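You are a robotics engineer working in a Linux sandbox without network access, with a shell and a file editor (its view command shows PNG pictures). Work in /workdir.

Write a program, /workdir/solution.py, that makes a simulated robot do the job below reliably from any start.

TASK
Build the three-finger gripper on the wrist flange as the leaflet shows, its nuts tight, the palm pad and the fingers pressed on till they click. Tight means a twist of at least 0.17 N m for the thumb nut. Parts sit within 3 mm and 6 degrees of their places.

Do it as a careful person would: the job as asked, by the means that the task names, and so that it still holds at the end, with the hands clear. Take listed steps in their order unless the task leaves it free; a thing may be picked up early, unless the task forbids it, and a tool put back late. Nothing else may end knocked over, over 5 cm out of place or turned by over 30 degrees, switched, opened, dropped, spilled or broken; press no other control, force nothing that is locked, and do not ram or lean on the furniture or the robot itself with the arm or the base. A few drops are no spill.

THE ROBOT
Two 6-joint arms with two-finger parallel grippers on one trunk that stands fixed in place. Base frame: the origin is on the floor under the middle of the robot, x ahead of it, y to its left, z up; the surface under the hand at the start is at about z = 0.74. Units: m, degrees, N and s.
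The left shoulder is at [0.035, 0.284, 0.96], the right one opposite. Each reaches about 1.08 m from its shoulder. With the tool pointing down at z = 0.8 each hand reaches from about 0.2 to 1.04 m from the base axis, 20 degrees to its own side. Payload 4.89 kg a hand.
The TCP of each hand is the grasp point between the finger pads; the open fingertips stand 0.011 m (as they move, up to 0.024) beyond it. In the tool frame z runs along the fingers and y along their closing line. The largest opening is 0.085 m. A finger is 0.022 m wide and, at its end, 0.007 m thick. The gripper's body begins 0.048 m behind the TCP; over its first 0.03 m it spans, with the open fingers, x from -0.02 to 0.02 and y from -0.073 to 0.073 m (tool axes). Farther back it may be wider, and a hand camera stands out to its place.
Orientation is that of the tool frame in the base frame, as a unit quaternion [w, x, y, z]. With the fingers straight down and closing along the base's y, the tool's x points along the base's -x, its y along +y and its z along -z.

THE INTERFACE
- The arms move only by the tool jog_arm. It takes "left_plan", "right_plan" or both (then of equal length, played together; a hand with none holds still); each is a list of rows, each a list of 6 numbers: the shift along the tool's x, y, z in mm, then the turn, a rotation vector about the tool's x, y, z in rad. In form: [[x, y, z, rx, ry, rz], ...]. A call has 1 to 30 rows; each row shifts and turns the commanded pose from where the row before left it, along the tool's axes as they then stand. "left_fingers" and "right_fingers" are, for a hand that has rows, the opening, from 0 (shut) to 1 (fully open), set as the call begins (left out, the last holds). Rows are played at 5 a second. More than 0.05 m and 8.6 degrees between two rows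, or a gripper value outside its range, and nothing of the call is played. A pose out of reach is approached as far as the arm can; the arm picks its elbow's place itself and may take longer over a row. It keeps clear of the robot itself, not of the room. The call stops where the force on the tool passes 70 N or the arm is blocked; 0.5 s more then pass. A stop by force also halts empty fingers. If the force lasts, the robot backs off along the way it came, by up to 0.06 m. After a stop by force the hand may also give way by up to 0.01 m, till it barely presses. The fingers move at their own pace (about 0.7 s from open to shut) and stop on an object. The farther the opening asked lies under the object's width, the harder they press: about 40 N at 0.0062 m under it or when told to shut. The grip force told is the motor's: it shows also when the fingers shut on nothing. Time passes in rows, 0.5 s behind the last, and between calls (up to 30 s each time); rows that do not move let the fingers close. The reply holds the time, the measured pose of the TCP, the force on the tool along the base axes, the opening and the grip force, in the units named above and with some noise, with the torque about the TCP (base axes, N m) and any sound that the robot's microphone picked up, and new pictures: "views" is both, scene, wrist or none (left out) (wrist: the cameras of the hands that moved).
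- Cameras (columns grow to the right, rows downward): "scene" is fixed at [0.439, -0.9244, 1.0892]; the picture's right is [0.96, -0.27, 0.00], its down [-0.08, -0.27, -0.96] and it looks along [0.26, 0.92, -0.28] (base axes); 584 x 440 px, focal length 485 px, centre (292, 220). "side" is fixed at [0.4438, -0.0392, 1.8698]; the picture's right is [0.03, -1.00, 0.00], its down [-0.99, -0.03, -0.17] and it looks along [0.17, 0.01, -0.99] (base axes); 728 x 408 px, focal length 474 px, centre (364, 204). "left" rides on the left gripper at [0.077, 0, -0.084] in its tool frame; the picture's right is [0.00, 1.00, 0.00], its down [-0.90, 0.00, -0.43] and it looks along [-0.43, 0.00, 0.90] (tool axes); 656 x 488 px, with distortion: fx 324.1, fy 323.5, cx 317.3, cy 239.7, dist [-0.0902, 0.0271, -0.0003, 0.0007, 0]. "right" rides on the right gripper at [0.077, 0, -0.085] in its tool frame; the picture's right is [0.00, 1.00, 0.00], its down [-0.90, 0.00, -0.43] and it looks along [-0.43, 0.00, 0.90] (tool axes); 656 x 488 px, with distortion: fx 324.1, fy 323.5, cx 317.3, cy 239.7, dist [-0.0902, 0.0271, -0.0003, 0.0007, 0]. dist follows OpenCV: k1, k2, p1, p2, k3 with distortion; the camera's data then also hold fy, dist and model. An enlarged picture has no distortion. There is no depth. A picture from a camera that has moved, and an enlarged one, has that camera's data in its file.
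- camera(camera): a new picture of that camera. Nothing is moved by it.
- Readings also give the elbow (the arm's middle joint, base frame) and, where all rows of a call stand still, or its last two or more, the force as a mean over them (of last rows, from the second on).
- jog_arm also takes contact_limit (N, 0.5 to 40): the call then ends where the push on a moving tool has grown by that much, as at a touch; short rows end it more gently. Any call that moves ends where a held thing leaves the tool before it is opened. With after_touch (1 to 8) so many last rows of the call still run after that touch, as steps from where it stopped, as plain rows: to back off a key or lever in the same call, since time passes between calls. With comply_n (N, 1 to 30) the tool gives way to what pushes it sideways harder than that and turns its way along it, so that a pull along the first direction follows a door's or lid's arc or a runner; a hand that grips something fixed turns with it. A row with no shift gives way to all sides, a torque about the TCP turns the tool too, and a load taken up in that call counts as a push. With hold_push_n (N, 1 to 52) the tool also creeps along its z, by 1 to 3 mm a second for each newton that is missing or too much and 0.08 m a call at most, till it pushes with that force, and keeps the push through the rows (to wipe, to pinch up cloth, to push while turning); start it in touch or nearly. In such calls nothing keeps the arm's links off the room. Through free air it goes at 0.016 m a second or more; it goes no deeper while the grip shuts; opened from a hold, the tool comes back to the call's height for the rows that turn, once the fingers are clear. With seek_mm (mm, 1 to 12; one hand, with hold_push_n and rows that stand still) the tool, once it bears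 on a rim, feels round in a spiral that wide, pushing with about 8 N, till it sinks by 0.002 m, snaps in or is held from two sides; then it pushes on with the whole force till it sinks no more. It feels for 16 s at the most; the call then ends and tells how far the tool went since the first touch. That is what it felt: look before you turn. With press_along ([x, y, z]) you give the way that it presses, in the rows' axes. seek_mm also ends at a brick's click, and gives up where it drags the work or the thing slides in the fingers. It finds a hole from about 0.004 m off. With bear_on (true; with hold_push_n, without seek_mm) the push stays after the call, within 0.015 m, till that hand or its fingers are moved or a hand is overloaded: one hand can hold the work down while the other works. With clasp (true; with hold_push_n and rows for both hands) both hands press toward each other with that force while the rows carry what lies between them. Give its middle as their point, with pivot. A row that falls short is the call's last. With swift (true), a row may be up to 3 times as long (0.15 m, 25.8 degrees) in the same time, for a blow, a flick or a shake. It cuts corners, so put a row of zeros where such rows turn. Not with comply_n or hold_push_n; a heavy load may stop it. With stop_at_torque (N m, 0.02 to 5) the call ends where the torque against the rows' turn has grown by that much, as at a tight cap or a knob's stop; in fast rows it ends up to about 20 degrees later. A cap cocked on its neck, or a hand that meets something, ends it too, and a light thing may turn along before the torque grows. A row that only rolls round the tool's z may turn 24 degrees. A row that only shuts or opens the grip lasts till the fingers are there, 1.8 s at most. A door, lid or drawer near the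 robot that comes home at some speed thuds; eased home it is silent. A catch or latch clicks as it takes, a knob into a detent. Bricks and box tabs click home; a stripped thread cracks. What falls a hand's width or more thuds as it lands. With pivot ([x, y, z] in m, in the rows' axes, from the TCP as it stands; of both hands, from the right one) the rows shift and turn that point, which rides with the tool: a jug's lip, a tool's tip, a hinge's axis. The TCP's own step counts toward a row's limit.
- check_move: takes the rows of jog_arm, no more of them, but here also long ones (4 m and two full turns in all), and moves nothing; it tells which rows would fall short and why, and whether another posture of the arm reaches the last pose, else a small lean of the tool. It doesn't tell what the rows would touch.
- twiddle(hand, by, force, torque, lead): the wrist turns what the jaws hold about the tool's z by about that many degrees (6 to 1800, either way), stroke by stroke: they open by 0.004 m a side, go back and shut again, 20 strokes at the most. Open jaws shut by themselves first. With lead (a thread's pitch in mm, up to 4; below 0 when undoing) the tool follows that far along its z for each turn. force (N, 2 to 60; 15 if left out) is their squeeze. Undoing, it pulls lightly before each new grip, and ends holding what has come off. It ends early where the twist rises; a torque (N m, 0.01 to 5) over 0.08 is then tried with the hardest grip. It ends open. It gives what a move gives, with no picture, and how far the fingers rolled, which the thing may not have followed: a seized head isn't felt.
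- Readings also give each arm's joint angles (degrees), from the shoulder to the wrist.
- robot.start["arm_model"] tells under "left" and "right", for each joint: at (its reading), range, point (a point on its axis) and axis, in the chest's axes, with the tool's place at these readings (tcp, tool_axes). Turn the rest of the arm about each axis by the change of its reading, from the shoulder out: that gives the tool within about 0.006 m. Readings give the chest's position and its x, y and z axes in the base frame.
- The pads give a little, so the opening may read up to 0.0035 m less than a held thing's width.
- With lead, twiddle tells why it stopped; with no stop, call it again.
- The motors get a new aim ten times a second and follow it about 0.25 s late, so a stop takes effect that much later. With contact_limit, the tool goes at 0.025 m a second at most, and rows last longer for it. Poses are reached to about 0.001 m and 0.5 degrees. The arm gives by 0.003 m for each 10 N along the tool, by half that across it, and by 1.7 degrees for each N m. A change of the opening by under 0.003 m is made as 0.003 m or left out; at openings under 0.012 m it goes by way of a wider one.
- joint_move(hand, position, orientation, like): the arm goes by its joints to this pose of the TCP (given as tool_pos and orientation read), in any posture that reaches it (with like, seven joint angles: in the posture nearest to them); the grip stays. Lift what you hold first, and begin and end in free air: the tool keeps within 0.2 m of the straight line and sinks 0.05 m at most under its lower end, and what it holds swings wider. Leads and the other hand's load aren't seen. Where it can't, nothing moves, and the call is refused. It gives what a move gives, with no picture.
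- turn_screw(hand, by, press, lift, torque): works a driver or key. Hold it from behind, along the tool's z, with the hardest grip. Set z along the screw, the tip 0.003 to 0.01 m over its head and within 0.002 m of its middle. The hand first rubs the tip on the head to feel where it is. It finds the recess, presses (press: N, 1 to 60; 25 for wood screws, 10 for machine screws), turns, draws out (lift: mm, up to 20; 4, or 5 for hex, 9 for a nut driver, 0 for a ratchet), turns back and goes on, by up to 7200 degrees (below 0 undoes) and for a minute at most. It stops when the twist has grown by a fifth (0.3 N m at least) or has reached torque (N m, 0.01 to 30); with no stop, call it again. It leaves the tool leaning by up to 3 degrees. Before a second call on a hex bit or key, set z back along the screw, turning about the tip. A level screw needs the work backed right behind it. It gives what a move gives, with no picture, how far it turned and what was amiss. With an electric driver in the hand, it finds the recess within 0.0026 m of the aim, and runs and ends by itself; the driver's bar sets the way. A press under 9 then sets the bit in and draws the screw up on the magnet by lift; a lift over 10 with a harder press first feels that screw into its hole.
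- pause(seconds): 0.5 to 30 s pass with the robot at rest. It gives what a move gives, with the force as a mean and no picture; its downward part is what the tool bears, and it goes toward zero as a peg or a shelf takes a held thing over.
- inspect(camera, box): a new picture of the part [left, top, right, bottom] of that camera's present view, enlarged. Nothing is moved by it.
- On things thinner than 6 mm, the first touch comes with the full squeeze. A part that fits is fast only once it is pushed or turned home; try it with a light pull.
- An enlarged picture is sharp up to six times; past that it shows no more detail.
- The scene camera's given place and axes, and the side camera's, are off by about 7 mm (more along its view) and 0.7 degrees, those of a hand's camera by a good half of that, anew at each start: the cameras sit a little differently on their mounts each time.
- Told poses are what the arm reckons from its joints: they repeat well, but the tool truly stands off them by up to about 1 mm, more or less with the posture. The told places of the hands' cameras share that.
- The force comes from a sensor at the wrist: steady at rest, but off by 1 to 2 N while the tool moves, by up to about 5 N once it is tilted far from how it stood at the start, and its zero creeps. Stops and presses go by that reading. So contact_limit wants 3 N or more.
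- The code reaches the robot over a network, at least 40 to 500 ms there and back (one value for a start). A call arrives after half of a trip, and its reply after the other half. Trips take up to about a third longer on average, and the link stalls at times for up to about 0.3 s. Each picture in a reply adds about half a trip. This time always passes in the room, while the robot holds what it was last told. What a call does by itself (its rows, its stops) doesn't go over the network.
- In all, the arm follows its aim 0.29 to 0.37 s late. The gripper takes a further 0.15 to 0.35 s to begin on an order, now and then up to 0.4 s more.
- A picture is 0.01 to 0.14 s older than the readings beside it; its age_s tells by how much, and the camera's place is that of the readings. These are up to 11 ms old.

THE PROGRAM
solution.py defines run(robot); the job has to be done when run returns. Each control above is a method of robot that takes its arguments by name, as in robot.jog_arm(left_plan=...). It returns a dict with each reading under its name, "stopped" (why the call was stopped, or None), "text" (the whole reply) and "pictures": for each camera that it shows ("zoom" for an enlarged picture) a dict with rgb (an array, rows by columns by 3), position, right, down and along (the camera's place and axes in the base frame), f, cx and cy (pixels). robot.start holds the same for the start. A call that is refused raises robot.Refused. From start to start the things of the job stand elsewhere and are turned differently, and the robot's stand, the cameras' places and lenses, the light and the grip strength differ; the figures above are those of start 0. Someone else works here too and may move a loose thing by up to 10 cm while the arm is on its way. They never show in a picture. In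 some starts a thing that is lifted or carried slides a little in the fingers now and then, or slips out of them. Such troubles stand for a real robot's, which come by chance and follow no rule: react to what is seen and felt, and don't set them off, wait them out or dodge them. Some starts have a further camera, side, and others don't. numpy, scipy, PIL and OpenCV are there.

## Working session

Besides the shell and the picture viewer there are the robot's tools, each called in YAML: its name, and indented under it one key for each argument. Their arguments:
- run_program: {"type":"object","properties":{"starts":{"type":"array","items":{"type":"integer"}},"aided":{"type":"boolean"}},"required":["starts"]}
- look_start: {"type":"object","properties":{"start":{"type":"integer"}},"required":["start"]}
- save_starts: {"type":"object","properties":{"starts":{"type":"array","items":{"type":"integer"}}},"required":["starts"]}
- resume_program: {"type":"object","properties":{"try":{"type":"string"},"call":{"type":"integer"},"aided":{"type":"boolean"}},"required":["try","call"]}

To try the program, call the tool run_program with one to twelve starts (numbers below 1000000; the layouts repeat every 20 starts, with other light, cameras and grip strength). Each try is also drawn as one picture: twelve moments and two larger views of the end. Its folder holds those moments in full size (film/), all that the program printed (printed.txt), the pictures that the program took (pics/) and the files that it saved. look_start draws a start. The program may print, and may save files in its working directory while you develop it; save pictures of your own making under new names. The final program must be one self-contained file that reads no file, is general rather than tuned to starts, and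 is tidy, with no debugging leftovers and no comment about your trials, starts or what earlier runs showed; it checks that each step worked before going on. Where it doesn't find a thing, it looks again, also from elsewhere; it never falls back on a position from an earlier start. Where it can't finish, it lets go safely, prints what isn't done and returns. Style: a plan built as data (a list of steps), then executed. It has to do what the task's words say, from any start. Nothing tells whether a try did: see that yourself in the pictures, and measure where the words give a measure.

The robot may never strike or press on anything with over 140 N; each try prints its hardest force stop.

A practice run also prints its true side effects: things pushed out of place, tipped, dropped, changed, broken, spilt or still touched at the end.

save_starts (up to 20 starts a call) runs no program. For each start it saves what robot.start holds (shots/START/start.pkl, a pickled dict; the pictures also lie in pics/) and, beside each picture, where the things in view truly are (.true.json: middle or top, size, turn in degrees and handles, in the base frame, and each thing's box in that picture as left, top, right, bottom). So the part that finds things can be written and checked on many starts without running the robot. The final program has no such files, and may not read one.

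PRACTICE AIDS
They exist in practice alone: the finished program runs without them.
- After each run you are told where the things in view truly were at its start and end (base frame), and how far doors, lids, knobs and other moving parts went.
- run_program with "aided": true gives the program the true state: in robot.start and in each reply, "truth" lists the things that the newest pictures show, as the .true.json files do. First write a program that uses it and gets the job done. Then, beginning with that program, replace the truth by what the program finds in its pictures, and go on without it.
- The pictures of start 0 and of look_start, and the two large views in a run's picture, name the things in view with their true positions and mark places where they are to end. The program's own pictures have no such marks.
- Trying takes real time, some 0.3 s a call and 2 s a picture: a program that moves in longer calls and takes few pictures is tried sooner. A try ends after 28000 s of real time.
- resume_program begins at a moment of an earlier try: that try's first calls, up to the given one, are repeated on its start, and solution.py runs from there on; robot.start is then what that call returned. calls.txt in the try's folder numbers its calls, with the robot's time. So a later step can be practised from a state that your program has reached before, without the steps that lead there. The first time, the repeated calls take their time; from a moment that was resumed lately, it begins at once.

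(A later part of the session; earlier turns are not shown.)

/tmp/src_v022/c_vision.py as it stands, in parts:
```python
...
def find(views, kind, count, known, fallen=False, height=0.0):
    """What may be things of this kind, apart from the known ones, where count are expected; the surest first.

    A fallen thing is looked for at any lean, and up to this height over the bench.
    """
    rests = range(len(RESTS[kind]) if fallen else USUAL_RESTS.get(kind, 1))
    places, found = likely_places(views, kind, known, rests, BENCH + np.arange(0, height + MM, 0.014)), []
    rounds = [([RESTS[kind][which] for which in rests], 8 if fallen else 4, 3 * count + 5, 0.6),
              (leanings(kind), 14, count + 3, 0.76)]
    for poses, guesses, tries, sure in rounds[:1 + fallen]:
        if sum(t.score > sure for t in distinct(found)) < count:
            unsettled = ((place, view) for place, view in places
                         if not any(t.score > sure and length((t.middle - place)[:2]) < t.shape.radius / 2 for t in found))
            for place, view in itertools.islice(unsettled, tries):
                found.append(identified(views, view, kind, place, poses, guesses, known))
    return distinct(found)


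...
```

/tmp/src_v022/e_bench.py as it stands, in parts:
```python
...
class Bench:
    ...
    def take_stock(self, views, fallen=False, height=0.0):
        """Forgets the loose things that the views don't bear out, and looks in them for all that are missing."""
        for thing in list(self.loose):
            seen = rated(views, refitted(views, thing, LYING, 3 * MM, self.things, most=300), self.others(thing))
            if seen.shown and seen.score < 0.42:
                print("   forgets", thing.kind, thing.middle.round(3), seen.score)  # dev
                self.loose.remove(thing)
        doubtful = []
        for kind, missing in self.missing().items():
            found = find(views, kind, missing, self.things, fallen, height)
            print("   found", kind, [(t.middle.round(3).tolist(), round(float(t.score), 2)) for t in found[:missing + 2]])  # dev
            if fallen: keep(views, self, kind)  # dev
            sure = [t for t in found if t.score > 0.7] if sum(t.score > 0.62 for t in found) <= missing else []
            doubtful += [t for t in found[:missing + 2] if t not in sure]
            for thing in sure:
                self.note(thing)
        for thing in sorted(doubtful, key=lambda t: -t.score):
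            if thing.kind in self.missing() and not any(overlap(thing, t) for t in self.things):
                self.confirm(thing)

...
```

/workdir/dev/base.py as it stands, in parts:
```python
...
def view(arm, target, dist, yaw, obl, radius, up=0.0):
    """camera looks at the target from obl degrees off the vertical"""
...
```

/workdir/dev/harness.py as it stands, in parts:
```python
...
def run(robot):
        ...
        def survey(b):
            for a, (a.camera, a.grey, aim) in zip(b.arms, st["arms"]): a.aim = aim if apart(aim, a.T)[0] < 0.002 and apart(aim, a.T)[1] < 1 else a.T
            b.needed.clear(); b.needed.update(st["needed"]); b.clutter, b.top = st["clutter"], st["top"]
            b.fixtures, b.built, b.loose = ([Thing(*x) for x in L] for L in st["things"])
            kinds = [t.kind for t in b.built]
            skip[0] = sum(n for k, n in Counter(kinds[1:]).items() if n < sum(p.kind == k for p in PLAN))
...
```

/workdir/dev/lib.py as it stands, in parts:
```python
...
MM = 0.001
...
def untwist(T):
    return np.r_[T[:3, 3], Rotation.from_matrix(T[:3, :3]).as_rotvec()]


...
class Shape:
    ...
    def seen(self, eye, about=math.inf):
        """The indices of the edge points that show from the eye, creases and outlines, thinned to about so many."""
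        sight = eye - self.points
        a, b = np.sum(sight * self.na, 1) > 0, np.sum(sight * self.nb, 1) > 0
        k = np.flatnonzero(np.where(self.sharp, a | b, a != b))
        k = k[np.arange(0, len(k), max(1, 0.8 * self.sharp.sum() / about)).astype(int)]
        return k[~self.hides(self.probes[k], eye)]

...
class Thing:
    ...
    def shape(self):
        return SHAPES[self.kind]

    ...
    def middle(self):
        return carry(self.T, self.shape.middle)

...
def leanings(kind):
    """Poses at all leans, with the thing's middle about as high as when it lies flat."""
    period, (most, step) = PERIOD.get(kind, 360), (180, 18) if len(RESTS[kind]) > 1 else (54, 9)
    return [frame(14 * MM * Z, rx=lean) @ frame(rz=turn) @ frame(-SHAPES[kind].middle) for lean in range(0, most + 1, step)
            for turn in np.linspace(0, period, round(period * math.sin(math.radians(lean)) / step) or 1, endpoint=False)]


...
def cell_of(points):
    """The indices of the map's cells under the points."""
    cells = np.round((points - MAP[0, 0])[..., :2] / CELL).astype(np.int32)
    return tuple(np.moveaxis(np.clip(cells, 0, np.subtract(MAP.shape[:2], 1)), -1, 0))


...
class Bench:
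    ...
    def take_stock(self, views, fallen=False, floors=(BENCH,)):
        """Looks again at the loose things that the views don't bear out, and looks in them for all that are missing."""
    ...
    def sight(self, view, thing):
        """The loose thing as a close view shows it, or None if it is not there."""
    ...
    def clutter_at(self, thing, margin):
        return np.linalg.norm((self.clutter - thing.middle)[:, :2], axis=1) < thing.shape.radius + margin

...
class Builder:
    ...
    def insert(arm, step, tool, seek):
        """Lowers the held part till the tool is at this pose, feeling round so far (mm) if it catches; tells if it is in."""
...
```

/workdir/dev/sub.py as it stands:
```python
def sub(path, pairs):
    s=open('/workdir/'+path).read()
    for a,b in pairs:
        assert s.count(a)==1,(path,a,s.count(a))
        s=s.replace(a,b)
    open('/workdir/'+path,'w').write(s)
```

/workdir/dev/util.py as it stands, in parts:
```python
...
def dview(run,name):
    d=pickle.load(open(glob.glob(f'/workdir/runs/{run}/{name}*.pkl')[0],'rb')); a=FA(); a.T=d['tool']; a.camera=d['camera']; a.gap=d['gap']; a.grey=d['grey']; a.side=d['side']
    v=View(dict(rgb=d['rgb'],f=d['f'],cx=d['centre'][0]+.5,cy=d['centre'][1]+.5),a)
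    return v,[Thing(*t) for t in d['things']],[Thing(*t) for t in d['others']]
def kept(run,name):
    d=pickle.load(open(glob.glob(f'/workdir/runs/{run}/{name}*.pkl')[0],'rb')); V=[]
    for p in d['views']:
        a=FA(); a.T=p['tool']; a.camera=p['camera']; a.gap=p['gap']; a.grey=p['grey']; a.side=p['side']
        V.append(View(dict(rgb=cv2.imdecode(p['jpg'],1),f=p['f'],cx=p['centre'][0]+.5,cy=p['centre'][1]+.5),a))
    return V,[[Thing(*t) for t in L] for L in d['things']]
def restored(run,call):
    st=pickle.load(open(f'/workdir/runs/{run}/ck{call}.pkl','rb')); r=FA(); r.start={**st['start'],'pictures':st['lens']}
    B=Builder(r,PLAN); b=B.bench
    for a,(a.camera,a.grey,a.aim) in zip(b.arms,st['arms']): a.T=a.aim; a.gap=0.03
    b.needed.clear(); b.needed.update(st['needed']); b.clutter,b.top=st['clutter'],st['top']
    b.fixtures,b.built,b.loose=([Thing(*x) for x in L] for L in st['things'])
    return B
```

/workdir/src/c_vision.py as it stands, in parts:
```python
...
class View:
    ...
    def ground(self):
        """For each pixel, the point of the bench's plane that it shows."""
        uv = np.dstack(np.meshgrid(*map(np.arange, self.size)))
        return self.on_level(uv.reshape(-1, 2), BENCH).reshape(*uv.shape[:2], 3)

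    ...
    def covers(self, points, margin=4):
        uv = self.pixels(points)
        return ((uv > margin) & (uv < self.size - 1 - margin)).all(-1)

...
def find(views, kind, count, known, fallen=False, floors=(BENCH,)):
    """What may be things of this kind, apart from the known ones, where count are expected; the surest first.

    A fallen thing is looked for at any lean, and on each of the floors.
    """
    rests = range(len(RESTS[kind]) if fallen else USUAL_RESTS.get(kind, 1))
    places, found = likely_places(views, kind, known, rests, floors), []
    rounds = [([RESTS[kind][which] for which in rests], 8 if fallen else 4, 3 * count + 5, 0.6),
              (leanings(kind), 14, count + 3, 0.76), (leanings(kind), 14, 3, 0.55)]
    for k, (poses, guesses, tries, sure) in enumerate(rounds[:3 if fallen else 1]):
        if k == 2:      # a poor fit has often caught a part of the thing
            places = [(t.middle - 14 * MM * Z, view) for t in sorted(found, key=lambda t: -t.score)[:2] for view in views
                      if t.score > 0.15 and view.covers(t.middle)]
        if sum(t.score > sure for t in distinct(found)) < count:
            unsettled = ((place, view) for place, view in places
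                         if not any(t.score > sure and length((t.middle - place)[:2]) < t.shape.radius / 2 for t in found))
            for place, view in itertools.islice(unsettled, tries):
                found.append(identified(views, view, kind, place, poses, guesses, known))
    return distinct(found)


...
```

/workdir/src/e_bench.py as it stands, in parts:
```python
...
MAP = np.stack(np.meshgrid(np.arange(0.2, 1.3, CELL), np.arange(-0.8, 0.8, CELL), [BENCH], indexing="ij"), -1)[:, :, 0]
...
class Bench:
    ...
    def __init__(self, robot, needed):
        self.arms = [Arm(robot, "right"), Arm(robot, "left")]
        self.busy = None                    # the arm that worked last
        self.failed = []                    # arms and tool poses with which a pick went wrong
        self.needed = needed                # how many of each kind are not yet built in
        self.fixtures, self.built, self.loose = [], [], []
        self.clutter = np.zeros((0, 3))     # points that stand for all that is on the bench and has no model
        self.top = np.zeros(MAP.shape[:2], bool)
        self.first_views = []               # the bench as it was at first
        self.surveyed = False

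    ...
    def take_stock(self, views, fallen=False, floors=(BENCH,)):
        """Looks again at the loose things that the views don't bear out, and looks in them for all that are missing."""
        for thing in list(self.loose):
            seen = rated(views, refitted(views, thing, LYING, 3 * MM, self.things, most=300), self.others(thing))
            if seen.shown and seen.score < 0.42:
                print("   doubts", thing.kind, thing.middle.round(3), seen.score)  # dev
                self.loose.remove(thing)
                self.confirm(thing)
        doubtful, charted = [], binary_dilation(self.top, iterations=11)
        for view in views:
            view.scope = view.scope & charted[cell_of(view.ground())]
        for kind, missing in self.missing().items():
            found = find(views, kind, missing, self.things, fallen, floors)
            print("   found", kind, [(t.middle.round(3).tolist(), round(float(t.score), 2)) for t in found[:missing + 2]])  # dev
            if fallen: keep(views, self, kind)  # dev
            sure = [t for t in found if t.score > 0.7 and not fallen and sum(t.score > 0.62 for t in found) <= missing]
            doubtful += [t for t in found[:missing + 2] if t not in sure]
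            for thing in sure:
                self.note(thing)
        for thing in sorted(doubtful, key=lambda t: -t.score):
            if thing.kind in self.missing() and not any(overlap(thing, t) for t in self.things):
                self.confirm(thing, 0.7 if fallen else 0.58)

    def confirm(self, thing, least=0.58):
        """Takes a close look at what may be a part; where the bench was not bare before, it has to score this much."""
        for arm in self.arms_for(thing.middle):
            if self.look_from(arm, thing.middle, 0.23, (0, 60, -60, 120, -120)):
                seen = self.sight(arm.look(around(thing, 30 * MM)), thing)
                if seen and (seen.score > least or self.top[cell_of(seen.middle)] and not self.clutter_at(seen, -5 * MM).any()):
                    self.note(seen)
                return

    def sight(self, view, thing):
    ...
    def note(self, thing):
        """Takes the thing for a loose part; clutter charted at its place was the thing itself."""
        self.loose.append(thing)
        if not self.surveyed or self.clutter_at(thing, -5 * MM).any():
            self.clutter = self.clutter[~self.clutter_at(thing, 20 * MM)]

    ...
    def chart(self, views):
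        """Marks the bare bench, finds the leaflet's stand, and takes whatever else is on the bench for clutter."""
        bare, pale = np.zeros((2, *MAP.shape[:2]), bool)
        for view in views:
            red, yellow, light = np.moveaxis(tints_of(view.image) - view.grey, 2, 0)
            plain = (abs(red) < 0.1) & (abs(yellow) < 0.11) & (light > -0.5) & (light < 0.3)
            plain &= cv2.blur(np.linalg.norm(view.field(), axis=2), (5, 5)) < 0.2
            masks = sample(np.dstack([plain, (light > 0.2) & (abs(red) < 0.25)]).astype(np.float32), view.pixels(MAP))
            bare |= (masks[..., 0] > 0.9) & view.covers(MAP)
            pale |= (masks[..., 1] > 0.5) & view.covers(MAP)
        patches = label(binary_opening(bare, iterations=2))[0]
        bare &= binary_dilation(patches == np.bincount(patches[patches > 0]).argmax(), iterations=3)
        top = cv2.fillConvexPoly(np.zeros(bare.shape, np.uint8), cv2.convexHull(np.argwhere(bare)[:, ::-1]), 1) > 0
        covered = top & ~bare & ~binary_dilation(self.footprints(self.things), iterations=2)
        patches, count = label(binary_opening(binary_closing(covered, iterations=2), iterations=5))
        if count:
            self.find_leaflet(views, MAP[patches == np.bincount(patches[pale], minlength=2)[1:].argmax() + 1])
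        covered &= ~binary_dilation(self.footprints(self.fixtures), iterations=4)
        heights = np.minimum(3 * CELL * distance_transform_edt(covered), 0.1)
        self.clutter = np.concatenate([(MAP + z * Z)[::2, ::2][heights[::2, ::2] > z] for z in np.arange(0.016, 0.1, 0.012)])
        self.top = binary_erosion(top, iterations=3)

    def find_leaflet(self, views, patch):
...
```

```bash
cd /workdir; python3 - <<'E'
import sys; sys.path.insert(0,'dev')
from sub import sub
sub('src/c_vision.py',[
('''              (leanings(kind), 14, count + 3, 0.76), (leanings(kind), 14, 3, 0.55)]
    for k, (poses, guesses, tries, sure) in enumerate(rounds[:3 if fallen else 1]):
        if k == 2:      # a poor fit has often caught a part of the thing
            places = [(t.middle - 14 * MM * Z, view) for t in sorted(found, key=lambda t: -t.score)[:2] for view in views
                      if t.score > 0.15 and view.covers(t.middle)]
''','''              (leanings(kind), 14, count + 3, 0.76)]
    for poses, guesses, tries, sure in rounds[:1 + fallen]:
''')])
E
dev/build.sh dev/harness.py; export NOBUILD=1; cat > /tmp/t.py <<'E'
import sys; sys.path.insert(0,'/workdir/dev')
from util import *
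lib.debug=lambda *a:None; lib.six=lambda T:' '.join(f'{v:.1f}' for v in untwist(T)*[1e3,1e3,1e3,57.3,57.3,57.3]); lib.keep=lambda *a:None
for run,c,names in (('024_start41',449,['d069','d085','d088','d090','d095','d119']),('024_start56',None,['d024','d026','d033','d070','d085']),('024_start43',None,['d044']),('024_start54',None,['d103'])):
    import re
    cks=sorted(int(re.findall(r'ck(\d+)',f)[0]) for f in glob.glob(f'runs/{run}/ck*.pkl'))
    b=restored(run,cks[0]).bench
    for n in names:
        v,th,oth=dview(run,n); b.fixtures,b.built,b.loose=[],oth,[]
        s=b.sight(v,th[0]); print(run,n,s and (s.middle.round(4).tolist(),round(s.score,2), b.top[cell_of(s.middle)], b.clutter_at(s,-.005).any()))
V,L=kept('024_start56','s064'); b=restored('024_start56',407).bench; b.fixtures,b.built,b.loose=L
b.confirm=lambda t,*a: print('confirm',t.kind,t.middle.round(3)); b.needed['sleeve']=1+sum(t.kind=='sleeve' for t in b.loose)
t0=time.time(); b.take_stock(V,True); print(time.time()-t0)
E
python3 /tmp/t.py 2>&1 | cut -c1-170
```

```text
   sight nut 0.83 flat 0.79 moved 0.0 -0.5 -0.2 -0.6 0.1 0.7 free-flat 0.1 1.7 0.5 0.2 -0.0 -0.0
024_start41 d069 ([0.629, -0.036, 0.8309], np.float64(0.79), np.True_, np.False_)
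   sight nut 0.79 flat 0.79 moved 0.0 -3.7 1.1 0.8 0.0 1.0 free-flat 0.0 1.1 -0.4 -0.3 -0.1 -0.4
024_start41 d085 ([0.7419, -0.248, 0.749], np.float64(0.79), np.True_, np.False_)
   sight nut 0.85 flat 0.86 moved -0.0 -1.2 3.4 1.5 -0.1 -2.7 free-flat -0.0 0.0 -0.1 -0.3 0.1 0.9
024_start41 d088 ([0.7455, -0.2349, 0.749], np.float64(0.86), np.True_, np.False_)
   sight nut 0.78 flat 0.75 moved 0.0 -3.9 1.3 1.0 0.2 1.0 free-flat 0.0 1.3 -0.5 -0.5 -0.1 -0.2
024_start41 d090 ([0.7525, -0.2145, 0.749], np.float64(0.75), np.True_, np.False_)
   sight nut 0.80 flat 0.78 moved 0.0 -3.8 1.3 0.9 0.0 0.5 free-flat 0.0 1.3 -0.5 -0.3 -0.0 0.3
024_start41 d095 ([0.7621, -0.1892, 0.749], np.float64(0.78), np.True_, np.False_)
   sight finger 0.87 flat 0.85 moved -0.0 -0.0 -0.0 -0.0 -0.0 0.0 free-flat -0.5 -0.0 0.4 0.0 -1.1 -0.1
024_start41 d119 ([0.5357, 0.1041, 0.7524], np.float64(0.85), np.True_, np.False_)
   sight sleeve 0.45 flat 0.51 moved -2.4 -0.0 -0.0 -0.0 0.8 -0.8 free-flat 0.6 -1.7 0.3 -3.9 0.9 0.0
   sight sleeve 0.67 flat 0.65 moved -3.5 -0.1 28.1 -2.2 179.5 0.0 free-flat 0.0 0.9 0.1 2.9 -0.2 0.0
024_start56 d024 ([0.6539, 0.1217, 0.749], np.float64(0.65), np.True_, np.False_)
   sight sleeve 0.66 flat 0.57 moved -3.1 -0.8 0.3 -4.7 1.4 1.8 free-flat 0.0 0.3 -0.0 3.4 -0.4 0.0
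   sight sleeve 0.66 flat 0.57 moved -2.4 1.5 28.2 -2.1 -178.5 7.3 free-flat 0.2 -2.0 0.3 -4.1 -0.4 -0.0
024_start56 d026 ([0.6542, 0.1212, 0.749], np.float64(0.57), np.True_, np.False_)
   sight sleeve 0.45 flat 0.47 moved -1.7 0.2 -0.0 -0.3 -3.1 -0.1 free-flat 0.6 -2.2 0.6 -4.3 -1.5 -0.1
   sight sleeve 0.63 flat 0.57 moved -5.5 0.5 27.8 9.1 173.5 -0.4 free-flat 0.1 0.3 -0.4 4.4 -0.6 0.0
024_start56 d033 ([0.6543, 0.1213, 0.749], np.float64(0.57), np.True_, np.False_)
   sight sleeve 0.70 flat 0.43 moved -0.3 1.5 0.4 3.2 0.8 -0.7 free-flat -0.6 3.3 -0.4 10.6 2.0 -0.2
024_start56 d070 ([0.8749, 0.6426, 0.7497], np.float64(0.7), np.False_, np.False_)
   sight sleeve 0.41 flat 0.39 moved 0.0 -0.0 -0.0 0.0 0.0 1.1 free-flat 0.2 -1.2 -0.2 1.4 -0.1 0.0
   sight sleeve 0.48 flat 0.57 moved 42.0 -1.5 -28.7 0.0 0.3 -3.0 free-flat -0.8 2.9 0.4 4.7 0.7 -0.0
024_start56 d085 ([0.9177, 0.6724, 0.749], np.float64(0.57), np.False_, np.False_)
   sight sleeve 0.90 flat 0.89 moved -0.1 -0.0 -1.0 0.1 -0.1 -0.9 free-flat 0.1 -0.1 0.9 -0.3 0.1 0.8
024_start43 d044 ([0.6264, 0.0589, 0.7738], np.float64(0.89), np.True_, np.False_)
   sight nut 0.87 flat 0.55 moved 0.5 -0.9 0.1 -4.8 -1.9 -0.7 free-flat -0.0 -10.9 -4.9 -4.7 -3.1 -1.9
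024_start54 d103 ([0.7301, -0.0866, 0.7511], np.float64(0.87), np.True_, np.False_)
   found sleeve [([0.656, 0.125, 0.749], 0.64), ([0.743, 0.494, 0.757], 0.56), ([0.883, 0.587, 0.744], 0.46)]
confirm sleeve [0.66 0.12 0.75]
confirm sleeve [0.74 0.49 0.76]
confirm sleeve [0.88 0.59 0.74]
19.229506254196167
```

```bash
cd /workdir; python3 - <<'E'
import sys; sys.path.insert(0,'dev')
from sub import sub
sub('src/e_bench.py',[
('''                if seen and (seen.score > least or self.top[cell_of(seen.middle)] and not self.clutter_at(seen, -5 * MM).any()):
                    self.note(seen)
                return
''','''                if seen and self.charted[cell_of(seen.middle)]:
                    if seen.score > least or self.top[cell_of(seen.middle)] and not self.clutter_at(seen, -5 * MM).any():
                        self.note(seen)
                return
'''),
('''        doubtful, charted = [], binary_dilation(self.top, iterations=11)
        for view in views:
            view.scope = view.scope & charted[cell_of(view.ground())]
''','''        doubtful = []
        for view in views:
            view.scope = view.scope & self.charted[cell_of(view.ground())]
'''),
('''        self.top = np.zeros(MAP.shape[:2], bool)
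''','''        self.top = self.charted = None      # the map's cells that are surely on the bench; the same with a wide rim
'''),
('''        self.top = binary_erosion(top, iterations=3)
''','''        self.top, self.charted = binary_erosion(top, iterations=3), binary_dilation(top, iterations=8)
'''),
('0.7 if fallen else 0.58','0.72 if fallen else 0.58'),
])
sub('dev/harness.py',[('b.clutter, b.top = st["clutter"], st["top"]','b.clutter, b.top = st["clutter"], st["top"]; b.charted = binary_dilation(b.top, iterations=11); b.surveyed = True')])
sub('dev/util.py',[("b.clutter,b.top=st['clutter'],st['top']","b.clutter,b.top=st['clutter'],st['top']; b.charted=binary_dilation(b.top,iterations=11)")])
E
dev/build.sh dev/harness.py; export NOBUILD=1; python3 /tmp/t.py 2>&1 | tail -4; rm -rf runs/023_* ; df -h /workdir | tail -1; free -m
```

```text
confirm sleeve [0.66 0.12 0.75]
confirm sleeve [0.74 0.49 0.76]
confirm sleeve [0.88 0.59 0.74]
19.51994276046753
/dev/vda        252G  8.1G   74G  10% /
               total        used        free      shared  buff/cache   available
Mem:            3984         383        3346          13         499        3601
Swap:              0           0           0
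```

run_program:
  starts: [60,61,62,63,64,65,66,67,68,69]

```text
start 60: the program ran to its end; ended at 1463 s after 540 calls; force stops 0; side effects: none; picture: runs/025_start60/film.png
truly, at the start (base frame, m): servo motor middle [0.76, 0.278, 0.761], turned -52.0 degrees; spacer sleeve middle [0.648, 0.22, 0.754], turned 179.0 degrees; spacer sleeve middle [0.572, 0.144, 0.754], turned -96.0 degrees; spacer sleeve middle [0.666, 0.262, 0.754], turned 47.0 degrees; guide plate middle [0.773, 0.147, 0.752], turned -172.0 degrees; cam disc middle [0.717, 0.366, 0.749], turned 161.0 degrees; finger slider middle [0.565, -0.4, 0.756], turned 123.0 degrees; finger slider middle [0.965, -0.328, 0.756], turned 94.0 degrees; finger slider middle [0.955, -0.219, 0.756], turned -96.0 degrees; cover plate middle [0.819, -0.183, 0.751], turned -13.0 degrees; thumb nut middle [0.846, -0.044, 0.749], turned -114.0 degrees; thumb nut middle [0.751, -0.381, 0.749], turned 15.0 degrees; thumb nut middle [0.553, -0.161, 0.749], turned -168.0 degrees; palm pad middle [0.84, -0.314, 0.748], turned -80.0 degrees; gripper finger middle [0.6, -0.01, 0.75], turned 98.0 degrees; gripper finger middle [0.619, -0.104, 0.753], turned -82.0 degrees
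truly, at the end (base frame, m): servo motor middle [0.737, -0.01, 0.781], turned -90.0 degrees; spacer sleeve middle [0.749, 0.031, 0.774], turned -147.0 degrees; spacer sleeve middle [0.677, -0.01, 0.774], turned -96.0 degrees; spacer sleeve middle [0.749, -0.052, 0.774], turned -28.0 degrees; guide plate middle [0.725, -0.009, 0.801], turned 150.0 degrees; cam disc middle [0.726, -0.01, 0.803], turned 150.0 degrees; finger slider middle [0.764, -0.01, 0.814], turned -90.0 degrees; finger slider middle [0.706, -0.042, 0.814], turned 150.0 degrees; finger slider middle [0.708, 0.022, 0.814], turned 31.0 degrees; cover plate middle [0.725, -0.009, 0.824], turned 30.0 degrees; thumb nut middle [0.749, -0.051, 0.828], turned -125.0 degrees; thumb nut middle [0.677, -0.01, 0.828], turned -11.0 degrees; thumb nut middle [0.749, 0.032, 0.828], turned -119.0 degrees; palm pad middle [0.725, -0.009, 0.833], turned -66.0 degrees; gripper finger middle [0.706, 0.024, 0.86], turned 31.0 degrees; gripper finger middle [0.705, -0.045, 0.86], turned 150.0 degrees
nut: it slipped out of the jaws
The gripper is built.
real 1936 s cpu 141 rss 332

start 61: the program ran to its end; ended at 1198 s after 389 calls; force stops 0; side effects: none; picture: runs/025_start61/film.png
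truly, at the start (base frame, m): servo motor middle [0.574, 0.161, 0.761], turned -123.0 degrees; spacer sleeve middle [0.507, 0.191, 0.754], turned -107.0 degrees; spacer sleeve middle [0.795, 0.201, 0.754], turned -72.0 degrees; spacer sleeve middle [0.514, -0.038, 0.754], turned -59.0 degrees; guide plate middle [0.687, 0.136, 0.752], turned 171.0 degrees; cam disc middle [0.709, 0.32, 0.749], turned 2.0 degrees; finger slider middle [0.77, 0.019, 0.757], turned -159.0 degrees; finger slider middle [0.693, -0.341, 0.756], turned 18.0 degrees; finger slider middle [0.744, -0.078, 0.761], turned 65.0 degrees; cover plate middle [0.746, -0.209, 0.751], turned -98.0 degrees; thumb nut middle [0.562, -0.413, 0.749], turned -21.0 degrees; thumb nut middle [0.758, -0.372, 0.749], turned 131.0 degrees; thumb nut middle [0.59, -0.088, 0.749], turned -134.0 degrees; palm pad middle [0.952, -0.3, 0.748], turned -41.0 degrees; gripper finger middle [0.527, -0.175, 0.75], turned 57.0 degrees; gripper finger middle [0.513, -0.309, 0.755], turned 180.0 degrees
truly, at the end (base frame, m): servo motor middle [0.687, -0.01, 0.781], turned -90.0 degrees; spacer sleeve middle [0.699, 0.031, 0.774], turned -164.0 degrees; spacer sleeve middle [0.699, -0.051, 0.774], turned -120.0 degrees; spacer sleeve middle [0.627, -0.01, 0.774], turned -53.0 degrees; guide plate middle [0.675, -0.01, 0.801], turned 150.0 degrees; cam disc middle [0.675, -0.01, 0.803], turned 30.0 degrees; finger slider middle [0.656, -0.043, 0.814], turned 150.0 degrees; finger slider middle [0.714, -0.009, 0.814], turned -90.0 degrees; finger slider middle [0.656, 0.023, 0.814], turned 30.0 degrees; cover plate middle [0.675, -0.01, 0.824], turned -90.0 degrees; thumb nut middle [0.627, -0.01, 0.828], turned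 -41.0 degrees; thumb nut middle [0.699, -0.052, 0.828], turned 172.0 degrees; thumb nut middle [0.699, 0.032, 0.828], turned -157.0 degrees; palm pad middle [0.952, -0.3, 0.748], turned -41.0 degrees; gripper finger middle [0.527, -0.175, 0.75], turned 57.0 degrees; gripper finger middle [0.513, -0.309, 0.755], turned 180.0 degrees
aving
    do(s, step)
    ~~^^^^^^^^^
  File "solution.py", line 1594, in do
    if self.take(move):
       ~~~~~~~~~^^^^^^
  File "solution.py", line 1651, in take
    seen = bench.sight(arm.look(around(thing, 10 * MM)), thing)
  File "solution.py", line 1256, in sight
    view.discount(others)
    ~~~~~~~~~~~~~^^^^^^^^
  File "solution.py", line 482, in discount
    cv2.circle(self.novel, (round(u), round(v)), radius, 0, -1)
    ~~~~~~~~~~^^^^^^^^^^^^^^^^^^^^^^^^^^^^^^^^^^^^^^^^^^^^^^^^^
cv2.error: OpenCV(4.12.0) /io/opencv/modules/imgproc/src/drawing.cpp:1912: error: (-215:Assertion failed) radius >= 0 && thickness <= MAX_THICKNESS && 0 <= shift && shift <= XY_SHIFT in function 'circle'


real 1520 s cpu 128 rss 331

start 62: the program ran to its end; ended at 1486 s after 519 calls; force stops 0; side effects: none; picture: runs/025_start62/film.png
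truly, at the start (base frame, m): servo motor middle [0.616, 0.289, 0.761], turned -139.0 degrees; spacer sleeve middle [0.737, 0.222, 0.754], turned -20.0 degrees; spacer sleeve middle [0.511, 0.507, 0.754], turned 133.0 degrees; spacer sleeve middle [0.796, 0.213, 0.754], turned -173.0 degrees; guide plate middle [0.508, 0.187, 0.752], turned -179.0 degrees; cam disc middle [0.799, 0.311, 0.749], turned 119.0 degrees; finger slider middle [0.607, 0.2, 0.75], turned -76.0 degrees; finger slider middle [0.776, -0.267, 0.756], turned 30.0 degrees; finger slider middle [0.721, -0.099, 0.756], turned 69.0 degrees; cover plate middle [0.905, -0.222, 0.751], turned -95.0 degrees; thumb nut middle [0.828, -0.121, 0.749], turned 106.0 degrees; thumb nut middle [0.52, -0.279, 0.749], turned -79.0 degrees; thumb nut middle [0.791, -0.196, 0.749], turned 84.0 degrees; palm pad middle [0.475, -0.183, 0.748], turned 50.0 degrees; gripper finger middle [0.836, -0.029, 0.75], turned -95.0 degrees; gripper finger middle [0.743, 0.061, 0.758], turned -107.0 degrees
truly, at the end (base frame, m): servo motor middle [0.687, 0.09, 0.781], turned -91.0 degrees; spacer sleeve middle [0.627, 0.09, 0.774], turned -27.0 degrees; spacer sleeve middle [0.699, 0.132, 0.774], turned 177.0 degrees; spacer sleeve middle [0.699, 0.049, 0.774], turned 115.0 degrees; guide plate middle [0.676, 0.09, 0.801], turned 150.0 degrees; cam disc middle [0.676, 0.091, 0.803], turned 30.0 degrees; finger slider middle [0.714, 0.09, 0.814], turned -91.0 degrees; finger slider middle [0.657, 0.058, 0.814], turned 150.0 degrees; finger slider middle [0.657, 0.123, 0.814], turned 30.0 degrees; cover plate middle [0.675, 0.09, 0.824], turned -90.0 degrees; thumb nut middle [0.627, 0.09, 0.828], turned 91.0 degrees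; thumb nut middle [0.699, 0.132, 0.828], turned -97.0 degrees; thumb nut middle [0.699, 0.048, 0.828], turned 70.0 degrees; palm pad middle [0.675, 0.09, 0.833], turned 102.0 degrees; gripper finger middle [0.717, 0.09, 0.86], turned -91.0 degrees; gripper finger middle [0.655, 0.125, 0.86], turned 30.0 degrees
nut: the jaws did not close on it
nut: it is no longer where it was
The gripper is built.
real 1963 s cpu 142 rss 331

start 63: the program ran to its end; ended at 1378 s after 518 calls; force stops 0; side effects: none; picture: runs/025_start63/film.png
truly, at the start (base frame, m): servo motor middle [0.518, 0.225, 0.761], turned 135.0 degrees; spacer sleeve middle [0.417, 0.085, 0.754], turned 48.0 degrees; spacer sleeve middle [0.736, 0.183, 0.754], turned 178.0 degrees; spacer sleeve middle [0.453, 0.125, 0.754], turned 9.0 degrees; guide plate middle [0.657, 0.325, 0.752], turned 42.0 degrees; cam disc middle [0.45, 0.329, 0.749], turned 128.0 degrees; finger slider middle [0.682, -0.237, 0.756], turned -28.0 degrees; finger slider middle [0.428, 0.014, 0.756], turned 45.0 degrees; finger slider middle [0.5, 0.043, 0.756], turned -108.0 degrees; cover plate middle [0.711, -0.046, 0.751], turned -91.0 degrees; thumb nut middle [0.785, -0.17, 0.749], turned -147.0 degrees; thumb nut middle [0.436, -0.065, 0.749], turned -179.0 degrees; thumb nut middle [0.447, -0.179, 0.749], turned 29.0 degrees; palm pad middle [0.723, -0.166, 0.748], turned -35.0 degrees; gripper finger middle [0.558, -0.315, 0.75], turned -105.0 degrees; gripper finger middle [0.577, -0.005, 0.75], turned 149.0 degrees
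truly, at the end (base frame, m): servo motor middle [0.637, 0.09, 0.781], turned -91.0 degrees; spacer sleeve middle [0.649, 0.049, 0.774], turned -3.0 degrees; spacer sleeve middle [0.578, 0.09, 0.774], turned 178.0 degrees; spacer sleeve middle [0.649, 0.131, 0.774], turned -62.0 degrees; guide plate middle [0.625, 0.09, 0.801], turned 30.0 degrees; cam disc middle [0.625, 0.091, 0.803], turned 148.0 degrees; finger slider middle [0.606, 0.124, 0.814], turned 31.0 degrees; finger slider middle [0.607, 0.057, 0.814], turned 150.0 degrees; finger slider middle [0.664, 0.09, 0.814], turned -91.0 degrees; cover plate middle [0.625, 0.09, 0.824], turned -90.0 degrees; thumb nut middle [0.649, 0.132, 0.828], turned -160.0 degrees; thumb nut middle [0.577, 0.09, 0.828], turned -137.0 degrees; thumb nut middle [0.649, 0.048, 0.828], turned 68.0 degrees; palm pad middle [0.625, 0.09, 0.833], turned -27.0 degrees; gripper finger middle [0.667, 0.09, 0.86], turned -91.0 degrees; gripper finger middle [0.605, 0.055, 0.86], turned 150.0 degrees
sleeve: it is no longer where it was
The gripper is built.
real 1906 s cpu 139 rss 334

start 64: the program ran to its end; ended at 1581 s after 578 calls; force stops 0; side effects: none; picture: runs/025_start64/film.png
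truly, at the start (base frame, m): servo motor middle [0.503, 0.295, 0.761], turned 66.0 degrees; spacer sleeve middle [0.425, 0.08, 0.754], turned -98.0 degrees; spacer sleeve middle [0.415, 0.018, 0.754], turned -25.0 degrees; spacer sleeve middle [0.61, 0.338, 0.754], turned 75.0 degrees; guide plate middle [0.571, 0.029, 0.752], turned 102.0 degrees; cam disc middle [0.473, 0.189, 0.749], turned -82.0 degrees; finger slider middle [0.723, -0.108, 0.756], turned 97.0 degrees; finger slider middle [0.4, -0.105, 0.756], turned 135.0 degrees; finger slider middle [0.361, -0.417, 0.756], turned -5.0 degrees; cover plate middle [0.666, -0.296, 0.751], turned -104.0 degrees; thumb nut middle [0.712, -0.409, 0.749], turned 82.0 degrees; thumb nut middle [0.599, -0.418, 0.749], turned -33.0 degrees; thumb nut middle [0.425, -0.496, 0.749], turned 89.0 degrees; palm pad middle [0.693, -0.168, 0.748], turned 84.0 degrees; gripper finger middle [0.48, -0.107, 0.755], turned 131.0 degrees; gripper finger middle [0.412, -0.38, 0.75], turned -54.0 degrees
truly, at the end (base frame, m): servo motor middle [0.587, -0.11, 0.781], turned -90.0 degrees; spacer sleeve middle [0.599, -0.151, 0.774], turned -144.0 degrees; spacer sleeve middle [0.528, -0.11, 0.774], turned -23.0 degrees; spacer sleeve middle [0.6, -0.068, 0.774], turned -9.0 degrees; guide plate middle [0.575, -0.109, 0.801], turned 150.0 degrees; cam disc middle [0.576, -0.11, 0.803], turned -91.0 degrees; finger slider middle [0.556, -0.142, 0.814], turned 151.0 degrees; finger slider middle [0.614, -0.109, 0.814], turned -90.0 degrees; finger slider middle [0.557, -0.077, 0.814], turned 30.0 degrees; cover plate middle [0.575, -0.109, 0.824], turned -90.0 degrees; thumb nut middle [0.599, -0.068, 0.828], turned 130.0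 degrees; thumb nut middle [0.599, -0.151, 0.828], turned 7.0 degrees; thumb nut middle [0.527, -0.11, 0.828], turned -174.0 degrees; palm pad middle [0.575, -0.109, 0.833], turned 112.0 degrees; gripper finger middle [0.555, -0.074, 0.86], turned 30.0 degrees; gripper finger middle [0.617, -0.109, 0.86], turned -90.0 degrees
finger: it slipped out of the jaws
finger: it slipped out of the jaws
The gripper is built.
real 2110 s cpu 211 rss 334

start 65: the program ran to its end; ended at 1489 s after 538 calls; force stops 0; side effects: none; picture: runs/025_start65/film.png
truly, at the start (base frame, m): servo motor middle [0.436, -0.076, 0.761], turned 10.0 degrees; spacer sleeve middle [0.652, 0.178, 0.754], turned -179.0 degrees; spacer sleeve middle [0.484, 0.302, 0.754], turned 118.0 degrees; spacer sleeve middle [0.526, 0.264, 0.754], turned 40.0 degrees; guide plate middle [0.526, 0.141, 0.752], turned 134.0 degrees; cam disc middle [0.624, 0.291, 0.749], turned -95.0 degrees; finger slider middle [0.507, 0.007, 0.756], turned 132.0 degrees; finger slider middle [0.429, -0.247, 0.756], turned -94.0 degrees; finger slider middle [0.569, -0.1, 0.76], turned 8.0 degrees; cover plate middle [0.723, -0.224, 0.751], turned -89.0 degrees; thumb nut middle [0.775, -0.359, 0.749], turned -50.0 degrees; thumb nut middle [0.735, -0.094, 0.749], turned 54.0 degrees; thumb nut middle [0.705, -0.321, 0.749], turned 153.0 degrees; palm pad middle [0.454, -0.377, 0.748], turned 30.0 degrees; gripper finger middle [0.728, 0.005, 0.754], turned 44.0 degrees; gripper finger middle [0.658, -0.378, 0.75], turned -171.0 degrees
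truly, at the end (base frame, m): servo motor middle [0.637, -0.01, 0.781], turned -90.0 degrees; spacer sleeve middle [0.577, -0.01, 0.774], turned -174.0 degrees; spacer sleeve middle [0.649, -0.051, 0.774], turned 57.0 degrees; spacer sleeve middle [0.649, 0.031, 0.774], turned 94.0 degrees; guide plate middle [0.625, -0.01, 0.801], turned 150.0 degrees; cam disc middle [0.626, -0.01, 0.803], turned -90.0 degrees; finger slider middle [0.606, -0.042, 0.814], turned 150.0 degrees; finger slider middle [0.664, -0.009, 0.814], turned -91.0 degrees; finger slider middle [0.607, 0.022, 0.814], turned 29.0 degrees; cover plate middle [0.625, -0.009, 0.824], turned -90.0 degrees; thumb nut middle [0.649, 0.032, 0.828], turned -70.0 degrees; thumb nut middle [0.649, -0.051, 0.828], turned 41.0 degrees; thumb nut middle [0.577, -0.01, 0.828], turned 145.0 degrees; palm pad middle [0.625, -0.009, 0.833], turned 41.0 degrees; gripper finger middle [0.605, -0.044, 0.86], turned 151.0 degrees; gripper finger middle [0.667, -0.009, 0.86], turned -91.0 degrees
sleeve: it is no longer where it was
nut: it slipped out of the jaws
The gripper is built.
real 1987 s cpu 143 rss 327

start 66: the program ran to its end; ended at 1642 s after 605 calls; force stops 0; side effects: none; picture: runs/025_start66/film.png
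truly, at the start (base frame, m): servo motor middle [0.535, 0.129, 0.761], turned -158.0 degrees; spacer sleeve middle [0.607, 0.257, 0.754], turned 29.0 degrees; spacer sleeve middle [0.56, 0.337, 0.754], turned -78.0 degrees; spacer sleeve middle [0.543, 0.285, 0.754], turned 46.0 degrees; guide plate middle [0.716, 0.135, 0.752], turned -180.0 degrees; cam disc middle [0.789, 0.37, 0.749], turned 12.0 degrees; finger slider middle [0.52, 0.087, 0.75], turned 118.0 degrees; finger slider middle [0.432, -0.193, 0.756], turned 75.0 degrees; finger slider middle [0.834, -0.352, 0.756], turned -115.0 degrees; cover plate middle [0.684, -0.198, 0.751], turned 179.0 degrees; thumb nut middle [0.665, -0.42, 0.749], turned -142.0 degrees; thumb nut middle [0.43, -0.344, 0.749], turned 71.0 degrees; thumb nut middle [0.9, -0.301, 0.749], turned -89.0 degrees; palm pad middle [0.75, -0.351, 0.748], turned -35.0 degrees; gripper finger middle [0.653, -0.349, 0.75], turned -150.0 degrees; gripper finger middle [0.814, -0.231, 0.75], turned -12.0 degrees
truly, at the end (base frame, m): servo motor middle [0.637, -0.01, 0.781], turned -90.0 degrees; spacer sleeve middle [0.577, -0.01, 0.774], turned 24.0 degrees; spacer sleeve middle [0.649, 0.031, 0.774], turned -16.0 degrees; spacer sleeve middle [0.649, -0.051, 0.774], turned -15.0 degrees; guide plate middle [0.626, -0.01, 0.801], turned 150.0 degrees; cam disc middle [0.626, -0.011, 0.803], turned 30.0 degrees; finger slider middle [0.607, -0.043, 0.814], turned 149.0 degrees; finger slider middle [0.607, 0.022, 0.814], turned 30.0 degrees; finger slider middle [0.665, -0.01, 0.814], turned -90.0 degrees; cover plate middle [0.625, -0.01, 0.824], turned 150.0 degrees; thumb nut middle [0.649, 0.032, 0.828], turned -94.0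 degrees; thumb nut middle [0.649, -0.052, 0.828], turned 56.0 degrees; thumb nut middle [0.577, -0.01, 0.828], turned 136.0 degrees; palm pad middle [0.625, -0.01, 0.833], turned -63.0 degrees; gripper finger middle [0.606, 0.024, 0.86], turned 30.0 degrees; gripper finger middle [0.605, -0.045, 0.86], turned 149.0 degrees
nut: it slipped out of the jaws
finger: it slipped out of the jaws
finger: it slipped out of the jaws
The gripper is built.
real 2211 s cpu 278 rss 331

start 67: the program ran to its end; ended at 1619 s after 572 calls; force stops 0; side effects: none; picture: runs/025_start67/film.png
truly, at the start (base frame, m): servo motor middle [0.582, 0.227, 0.761], turned 3.0 degrees; spacer sleeve middle [0.629, 0.347, 0.754], turned 41.0 degrees; spacer sleeve middle [0.651, 0.259, 0.754], turned -63.0 degrees; spacer sleeve middle [0.702, 0.315, 0.754], turned -120.0 degrees; guide plate middle [0.845, 0.237, 0.752], turned 3.0 degrees; cam disc middle [0.748, 0.393, 0.749], turned -130.0 degrees; finger slider middle [0.64, 0.194, 0.756], turned 39.0 degrees; finger slider middle [0.57, 0.109, 0.756], turned -140.0 degrees; finger slider middle [0.643, -0.332, 0.756], turned -64.0 degrees; cover plate middle [0.788, -0.157, 0.751], turned -89.0 degrees; thumb nut middle [0.539, -0.085, 0.749], turned 132.0 degrees; thumb nut middle [0.967, -0.255, 0.749], turned 170.0 degrees; thumb nut middle [0.813, -0.282, 0.749], turned 22.0 degrees; palm pad middle [0.545, -0.213, 0.748], turned -122.0 degrees; gripper finger middle [0.585, -0.022, 0.75], turned -163.0 degrees; gripper finger middle [0.891, -0.328, 0.75], turned 89.0 degrees
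truly, at the end (base frame, m): servo motor middle [0.738, 0.04, 0.781], turned -90.0 degrees; spacer sleeve middle [0.749, 0.082, 0.774], turned -38.0 degrees; spacer sleeve middle [0.677, 0.04, 0.774], turned -62.0 degrees; spacer sleeve middle [0.749, -0.002, 0.774], turned 160.0 degrees; guide plate middle [0.725, 0.04, 0.801], turned 30.0 degrees; cam disc middle [0.726, 0.04, 0.803], turned -92.0 degrees; finger slider middle [0.707, 0.073, 0.814], turned 29.0 degrees; finger slider middle [0.707, 0.008, 0.814], turned 149.0 degrees; finger slider middle [0.765, 0.04, 0.814], turned -91.0 degrees; cover plate middle [0.725, 0.04, 0.824], turned -90.0 degrees; thumb nut middle [0.677, 0.04, 0.828], turned -94.0 degrees; thumb nut middle [0.749, 0.082, 0.828], turned 178.0 degrees; thumb nut middle [0.749, -0.002, 0.828], turned -2.0 degrees; palm pad middle [0.725, 0.04, 0.833], turned -118.0 degrees; gripper finger middle [0.705, 0.076, 0.86], turned 29.0 degrees; gripper finger middle [0.705, 0.005, 0.86], turned 149.0 degrees
servo: it is no longer where it was
nut: it slipped out of the jaws
The gripper is built.
real 2069 s cpu 165 rss 328

start 68: the program ran to its end; ended at 1402 s after 512 calls; force stops 0; side effects: none; picture: runs/025_start68/film.png
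truly, at the start (base frame, m): servo motor middle [0.735, -0.061, 0.761], turned 151.0 degrees; spacer sleeve middle [0.441, 0.226, 0.754], turned 127.0 degrees; spacer sleeve middle [0.554, 0.041, 0.754], turned -104.0 degrees; spacer sleeve middle [0.796, 0.21, 0.754], turned 65.0 degrees; guide plate middle [0.697, 0.089, 0.752], turned 118.0 degrees; cam disc middle [0.76, 0.342, 0.749], turned 104.0 degrees; finger slider middle [0.454, -0.144, 0.756], turned 94.0 degrees; finger slider middle [0.691, -0.363, 0.756], turned -87.0 degrees; finger slider middle [0.446, -0.307, 0.756], turned 114.0 degrees; cover plate middle [0.711, -0.245, 0.751], turned -99.0 degrees; thumb nut middle [0.919, -0.316, 0.749], turned 4.0 degrees; thumb nut middle [0.521, -0.098, 0.749], turned 116.0 degrees; thumb nut middle [0.739, -0.37, 0.749], turned -137.0 degrees; palm pad middle [0.706, -0.425, 0.748], turned 140.0 degrees; gripper finger middle [0.771, -0.128, 0.75], turned -179.0 degrees; gripper finger middle [0.836, -0.338, 0.75], turned 133.0 degrees
truly, at the end (base frame, m): servo motor middle [0.637, -0.06, 0.781], turned -90.0 degrees; spacer sleeve middle [0.649, -0.101, 0.774], turned 75.0 degrees; spacer sleeve middle [0.65, -0.019, 0.774], turned -99.0 degrees; spacer sleeve middle [0.577, -0.06, 0.774], turned 68.0 degrees; guide plate middle [0.626, -0.06, 0.801], turned 150.0 degrees; cam disc middle [0.626, -0.06, 0.803], turned 151.0 degrees; finger slider middle [0.607, -0.092, 0.814], turned 150.0 degrees; finger slider middle [0.607, -0.027, 0.814], turned 30.0 degrees; finger slider middle [0.664, -0.06, 0.814], turned -91.0 degrees; cover plate middle [0.626, -0.06, 0.824], turned -90.0 degrees; thumb nut middle [0.649, -0.018, 0.828], turned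 37.0 degrees; thumb nut middle [0.649, -0.102, 0.828], turned 101.0 degrees; thumb nut middle [0.577, -0.06, 0.828], turned -149.0 degrees; palm pad middle [0.626, -0.06, 0.833], turned -149.0 degrees; gripper finger middle [0.606, -0.025, 0.86], turned 30.0 degrees; gripper finger middle [0.667, -0.06, 0.86], turned -91.0 degrees
The gripper is built.
real 1841 s cpu 131 rss 330

start 69: the program ran to its end; ended at 1488 s after 533 calls; force stops 0; side effects: none; picture: runs/025_start69/film.png
truly, at the start (base frame, m): servo motor middle [0.967, 0.406, 0.761], turned -39.0 degrees; spacer sleeve middle [0.617, 0.001, 0.754], turned -8.0 degrees; spacer sleeve middle [0.587, 0.454, 0.754], turned -38.0 degrees; spacer sleeve middle [0.53, 0.24, 0.754], turned 60.0 degrees; guide plate middle [0.699, 0.238, 0.752], turned -166.0 degrees; cam disc middle [0.672, 0.405, 0.749], turned -51.0 degrees; finger slider middle [0.561, 0.059, 0.756], turned -15.0 degrees; finger slider middle [0.581, 0.12, 0.756], turned 148.0 degrees; finger slider middle [0.965, -0.202, 0.756], turned 79.0 degrees; cover plate middle [0.811, -0.106, 0.751], turned -110.0 degrees; thumb nut middle [0.691, -0.281, 0.749], turned -64.0 degrees; thumb nut middle [0.818, -0.307, 0.749], turned 51.0 degrees; thumb nut middle [0.786, -0.258, 0.749], turned -144.0 degrees; palm pad middle [0.539, -0.265, 0.748], turned 170.0 degrees; gripper finger middle [0.914, -0.292, 0.75], turned -47.0 degrees; gripper finger middle [0.845, 0.137, 0.75], turned -72.0 degrees
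truly, at the end (base frame, m): servo motor middle [0.737, 0.09, 0.781], turned -90.0 degrees; spacer sleeve middle [0.677, 0.09, 0.774], turned -2.0 degrees; spacer sleeve middle [0.75, 0.131, 0.774], turned -1.0 degrees; spacer sleeve middle [0.749, 0.049, 0.774], turned -1.0 degrees; guide plate middle [0.725, 0.09, 0.801], turned 150.0 degrees; cam disc middle [0.726, 0.09, 0.803], turned -91.0 degrees; finger slider middle [0.707, 0.122, 0.814], turned 30.0 degrees; finger slider middle [0.707, 0.056, 0.814], turned 150.0 degrees; finger slider middle [0.765, 0.09, 0.814], turned -90.0 degrees; cover plate middle [0.725, 0.09, 0.824], turned -90.0 degrees; thumb nut middle [0.677, 0.09, 0.828], turned -36.0 degrees; thumb nut middle [0.749, 0.132, 0.828], turned 35.0 degrees; thumb nut middle [0.749, 0.048, 0.828], turned -167.0 degrees; palm pad middle [0.725, 0.09, 0.833], turned 170.0 degrees; gripper finger middle [0.706, 0.125, 0.86], turned 29.0 degrees; gripper finger middle [0.705, 0.054, 0.86], turned 150.0 degrees
The gripper is built.
real 1938 s cpu 135 rss 334
```

```bash
cd /workdir; grep -h "twiddled" runs/025_*/log.txt | sed 's/.*\] *twiddled \[[^]]*\]//' | cut -c1-260 | sed 's/[0-9][0-9.]*/N/g' | sort | uniq -c | sort -rn | head; echo; for r in 60 64 66; do grep -h "twiddled\|at grasp" runs/025_start$r/log.txt | grep -B1 twiddled | cut -c1-330 | head -8; done
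```

```text
     60  fingers rolled: N | strokes: N
     26  fingers rolled: N | strokes: N | stopped: the twist at the wrist rose to the torque asked for
      4  fingers rolled: N | strokes: N | stopped: it turns too hard, or the strokes slip, at about N N m

[288]    at grasp -0.2 0.1 -0.3 0.1 -0.3 0.3 gap 0.0239 [-0.64 -0.01  0.75] 42.9
[296]    twiddled [ 0.3  0.1 34.9] fingers rolled: 1050.0 | strokes: 7
[297]    twiddled [-0.1 -0.4 33.2] fingers rolled: 900.0 | strokes: 6
[298]    twiddled [ 0.  -0.2 32.8] fingers rolled: 232.0 | strokes: 4 | stopped: the twist at the wrist rose to the torque asked for
[309]    at grasp -0.1 0.1 -0.3 0.1 0.2 -0.0 gap 0.0239 [-0.27  0.    0.84] 43.0
[325]    twiddled [-0.2 -0.4 35.2] fingers rolled: 1090.0 | strokes: 7
[326]    twiddled [ 0.  -0.7 32.4] fingers rolled: 900.0 | strokes: 6
[327]    twiddled [ 0.1 -0.4 31.1] fingers rolled: 186.0 | strokes: 4 | stopped: the twist at the wrist rose to the torque asked for
[310]    at grasp -0.0 -0.1 0.2 0.0 0.4 0.3 gap 0.0236 [-0.3  -0.19  0.73] 26.6
[326]    twiddled [ 0.6 -0.5 38.4] fingers rolled: 1020.0 | strokes: 7
[327]    twiddled [ 0.5 -0.1 36.8] fingers rolled: 900.0 | strokes: 6
[328]    twiddled [-0.   0.  36.4] fingers rolled: 265.0 | strokes: 4 | stopped: the twist at the wrist rose to the torque asked for
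[341]    at grasp 0.0 -0.0 0.3 -0.0 -0.1 0.2 gap 0.0239 [-0.45 -0.42  0.64] 26.9
[359]    twiddled [-0.6 -0.3 36.1] fingers rolled: 1080.0 | strokes: 7
[360]    twiddled [-0.4  0.  33.8] fingers rolled: 900.0 | strokes: 6
[361]    twiddled [-0.5 -0.2 33.2] fingers rolled: 202.0 | strokes: 5 | stopped: the twist at the wrist rose to the torque asked for
[291]    at grasp 0.1 -0.2 -0.5 0.3 -0.2 -0.0 gap 0.024 [-0.14  0.61  0.57] 26.9
[299]    twiddled [ 0.4 -0.6 35.1] fingers rolled: 1030.0 | strokes: 7
[300]    twiddled [ 0.6 -0.6 32.8] fingers rolled: 900.0 | strokes: 6
[301]    twiddled [ 0.3 -1.1 32.6] fingers rolled: 253.0 | strokes: 5 | stopped: the twist at the wrist rose to the torque asked for
--
[331]    at grasp -0.6 -1.0 -0.1 0.0 0.1 0.0 gap 0.024 [-0.01  0.24 -0.15] 26.6
[347]    twiddled [ 0.3 -0.7 36.5] fingers rolled: 1070.0 | strokes: 7
[348]    twiddled [ 0.1 -0.6 34. ] fingers rolled: 900.0 | strokes: 6
```

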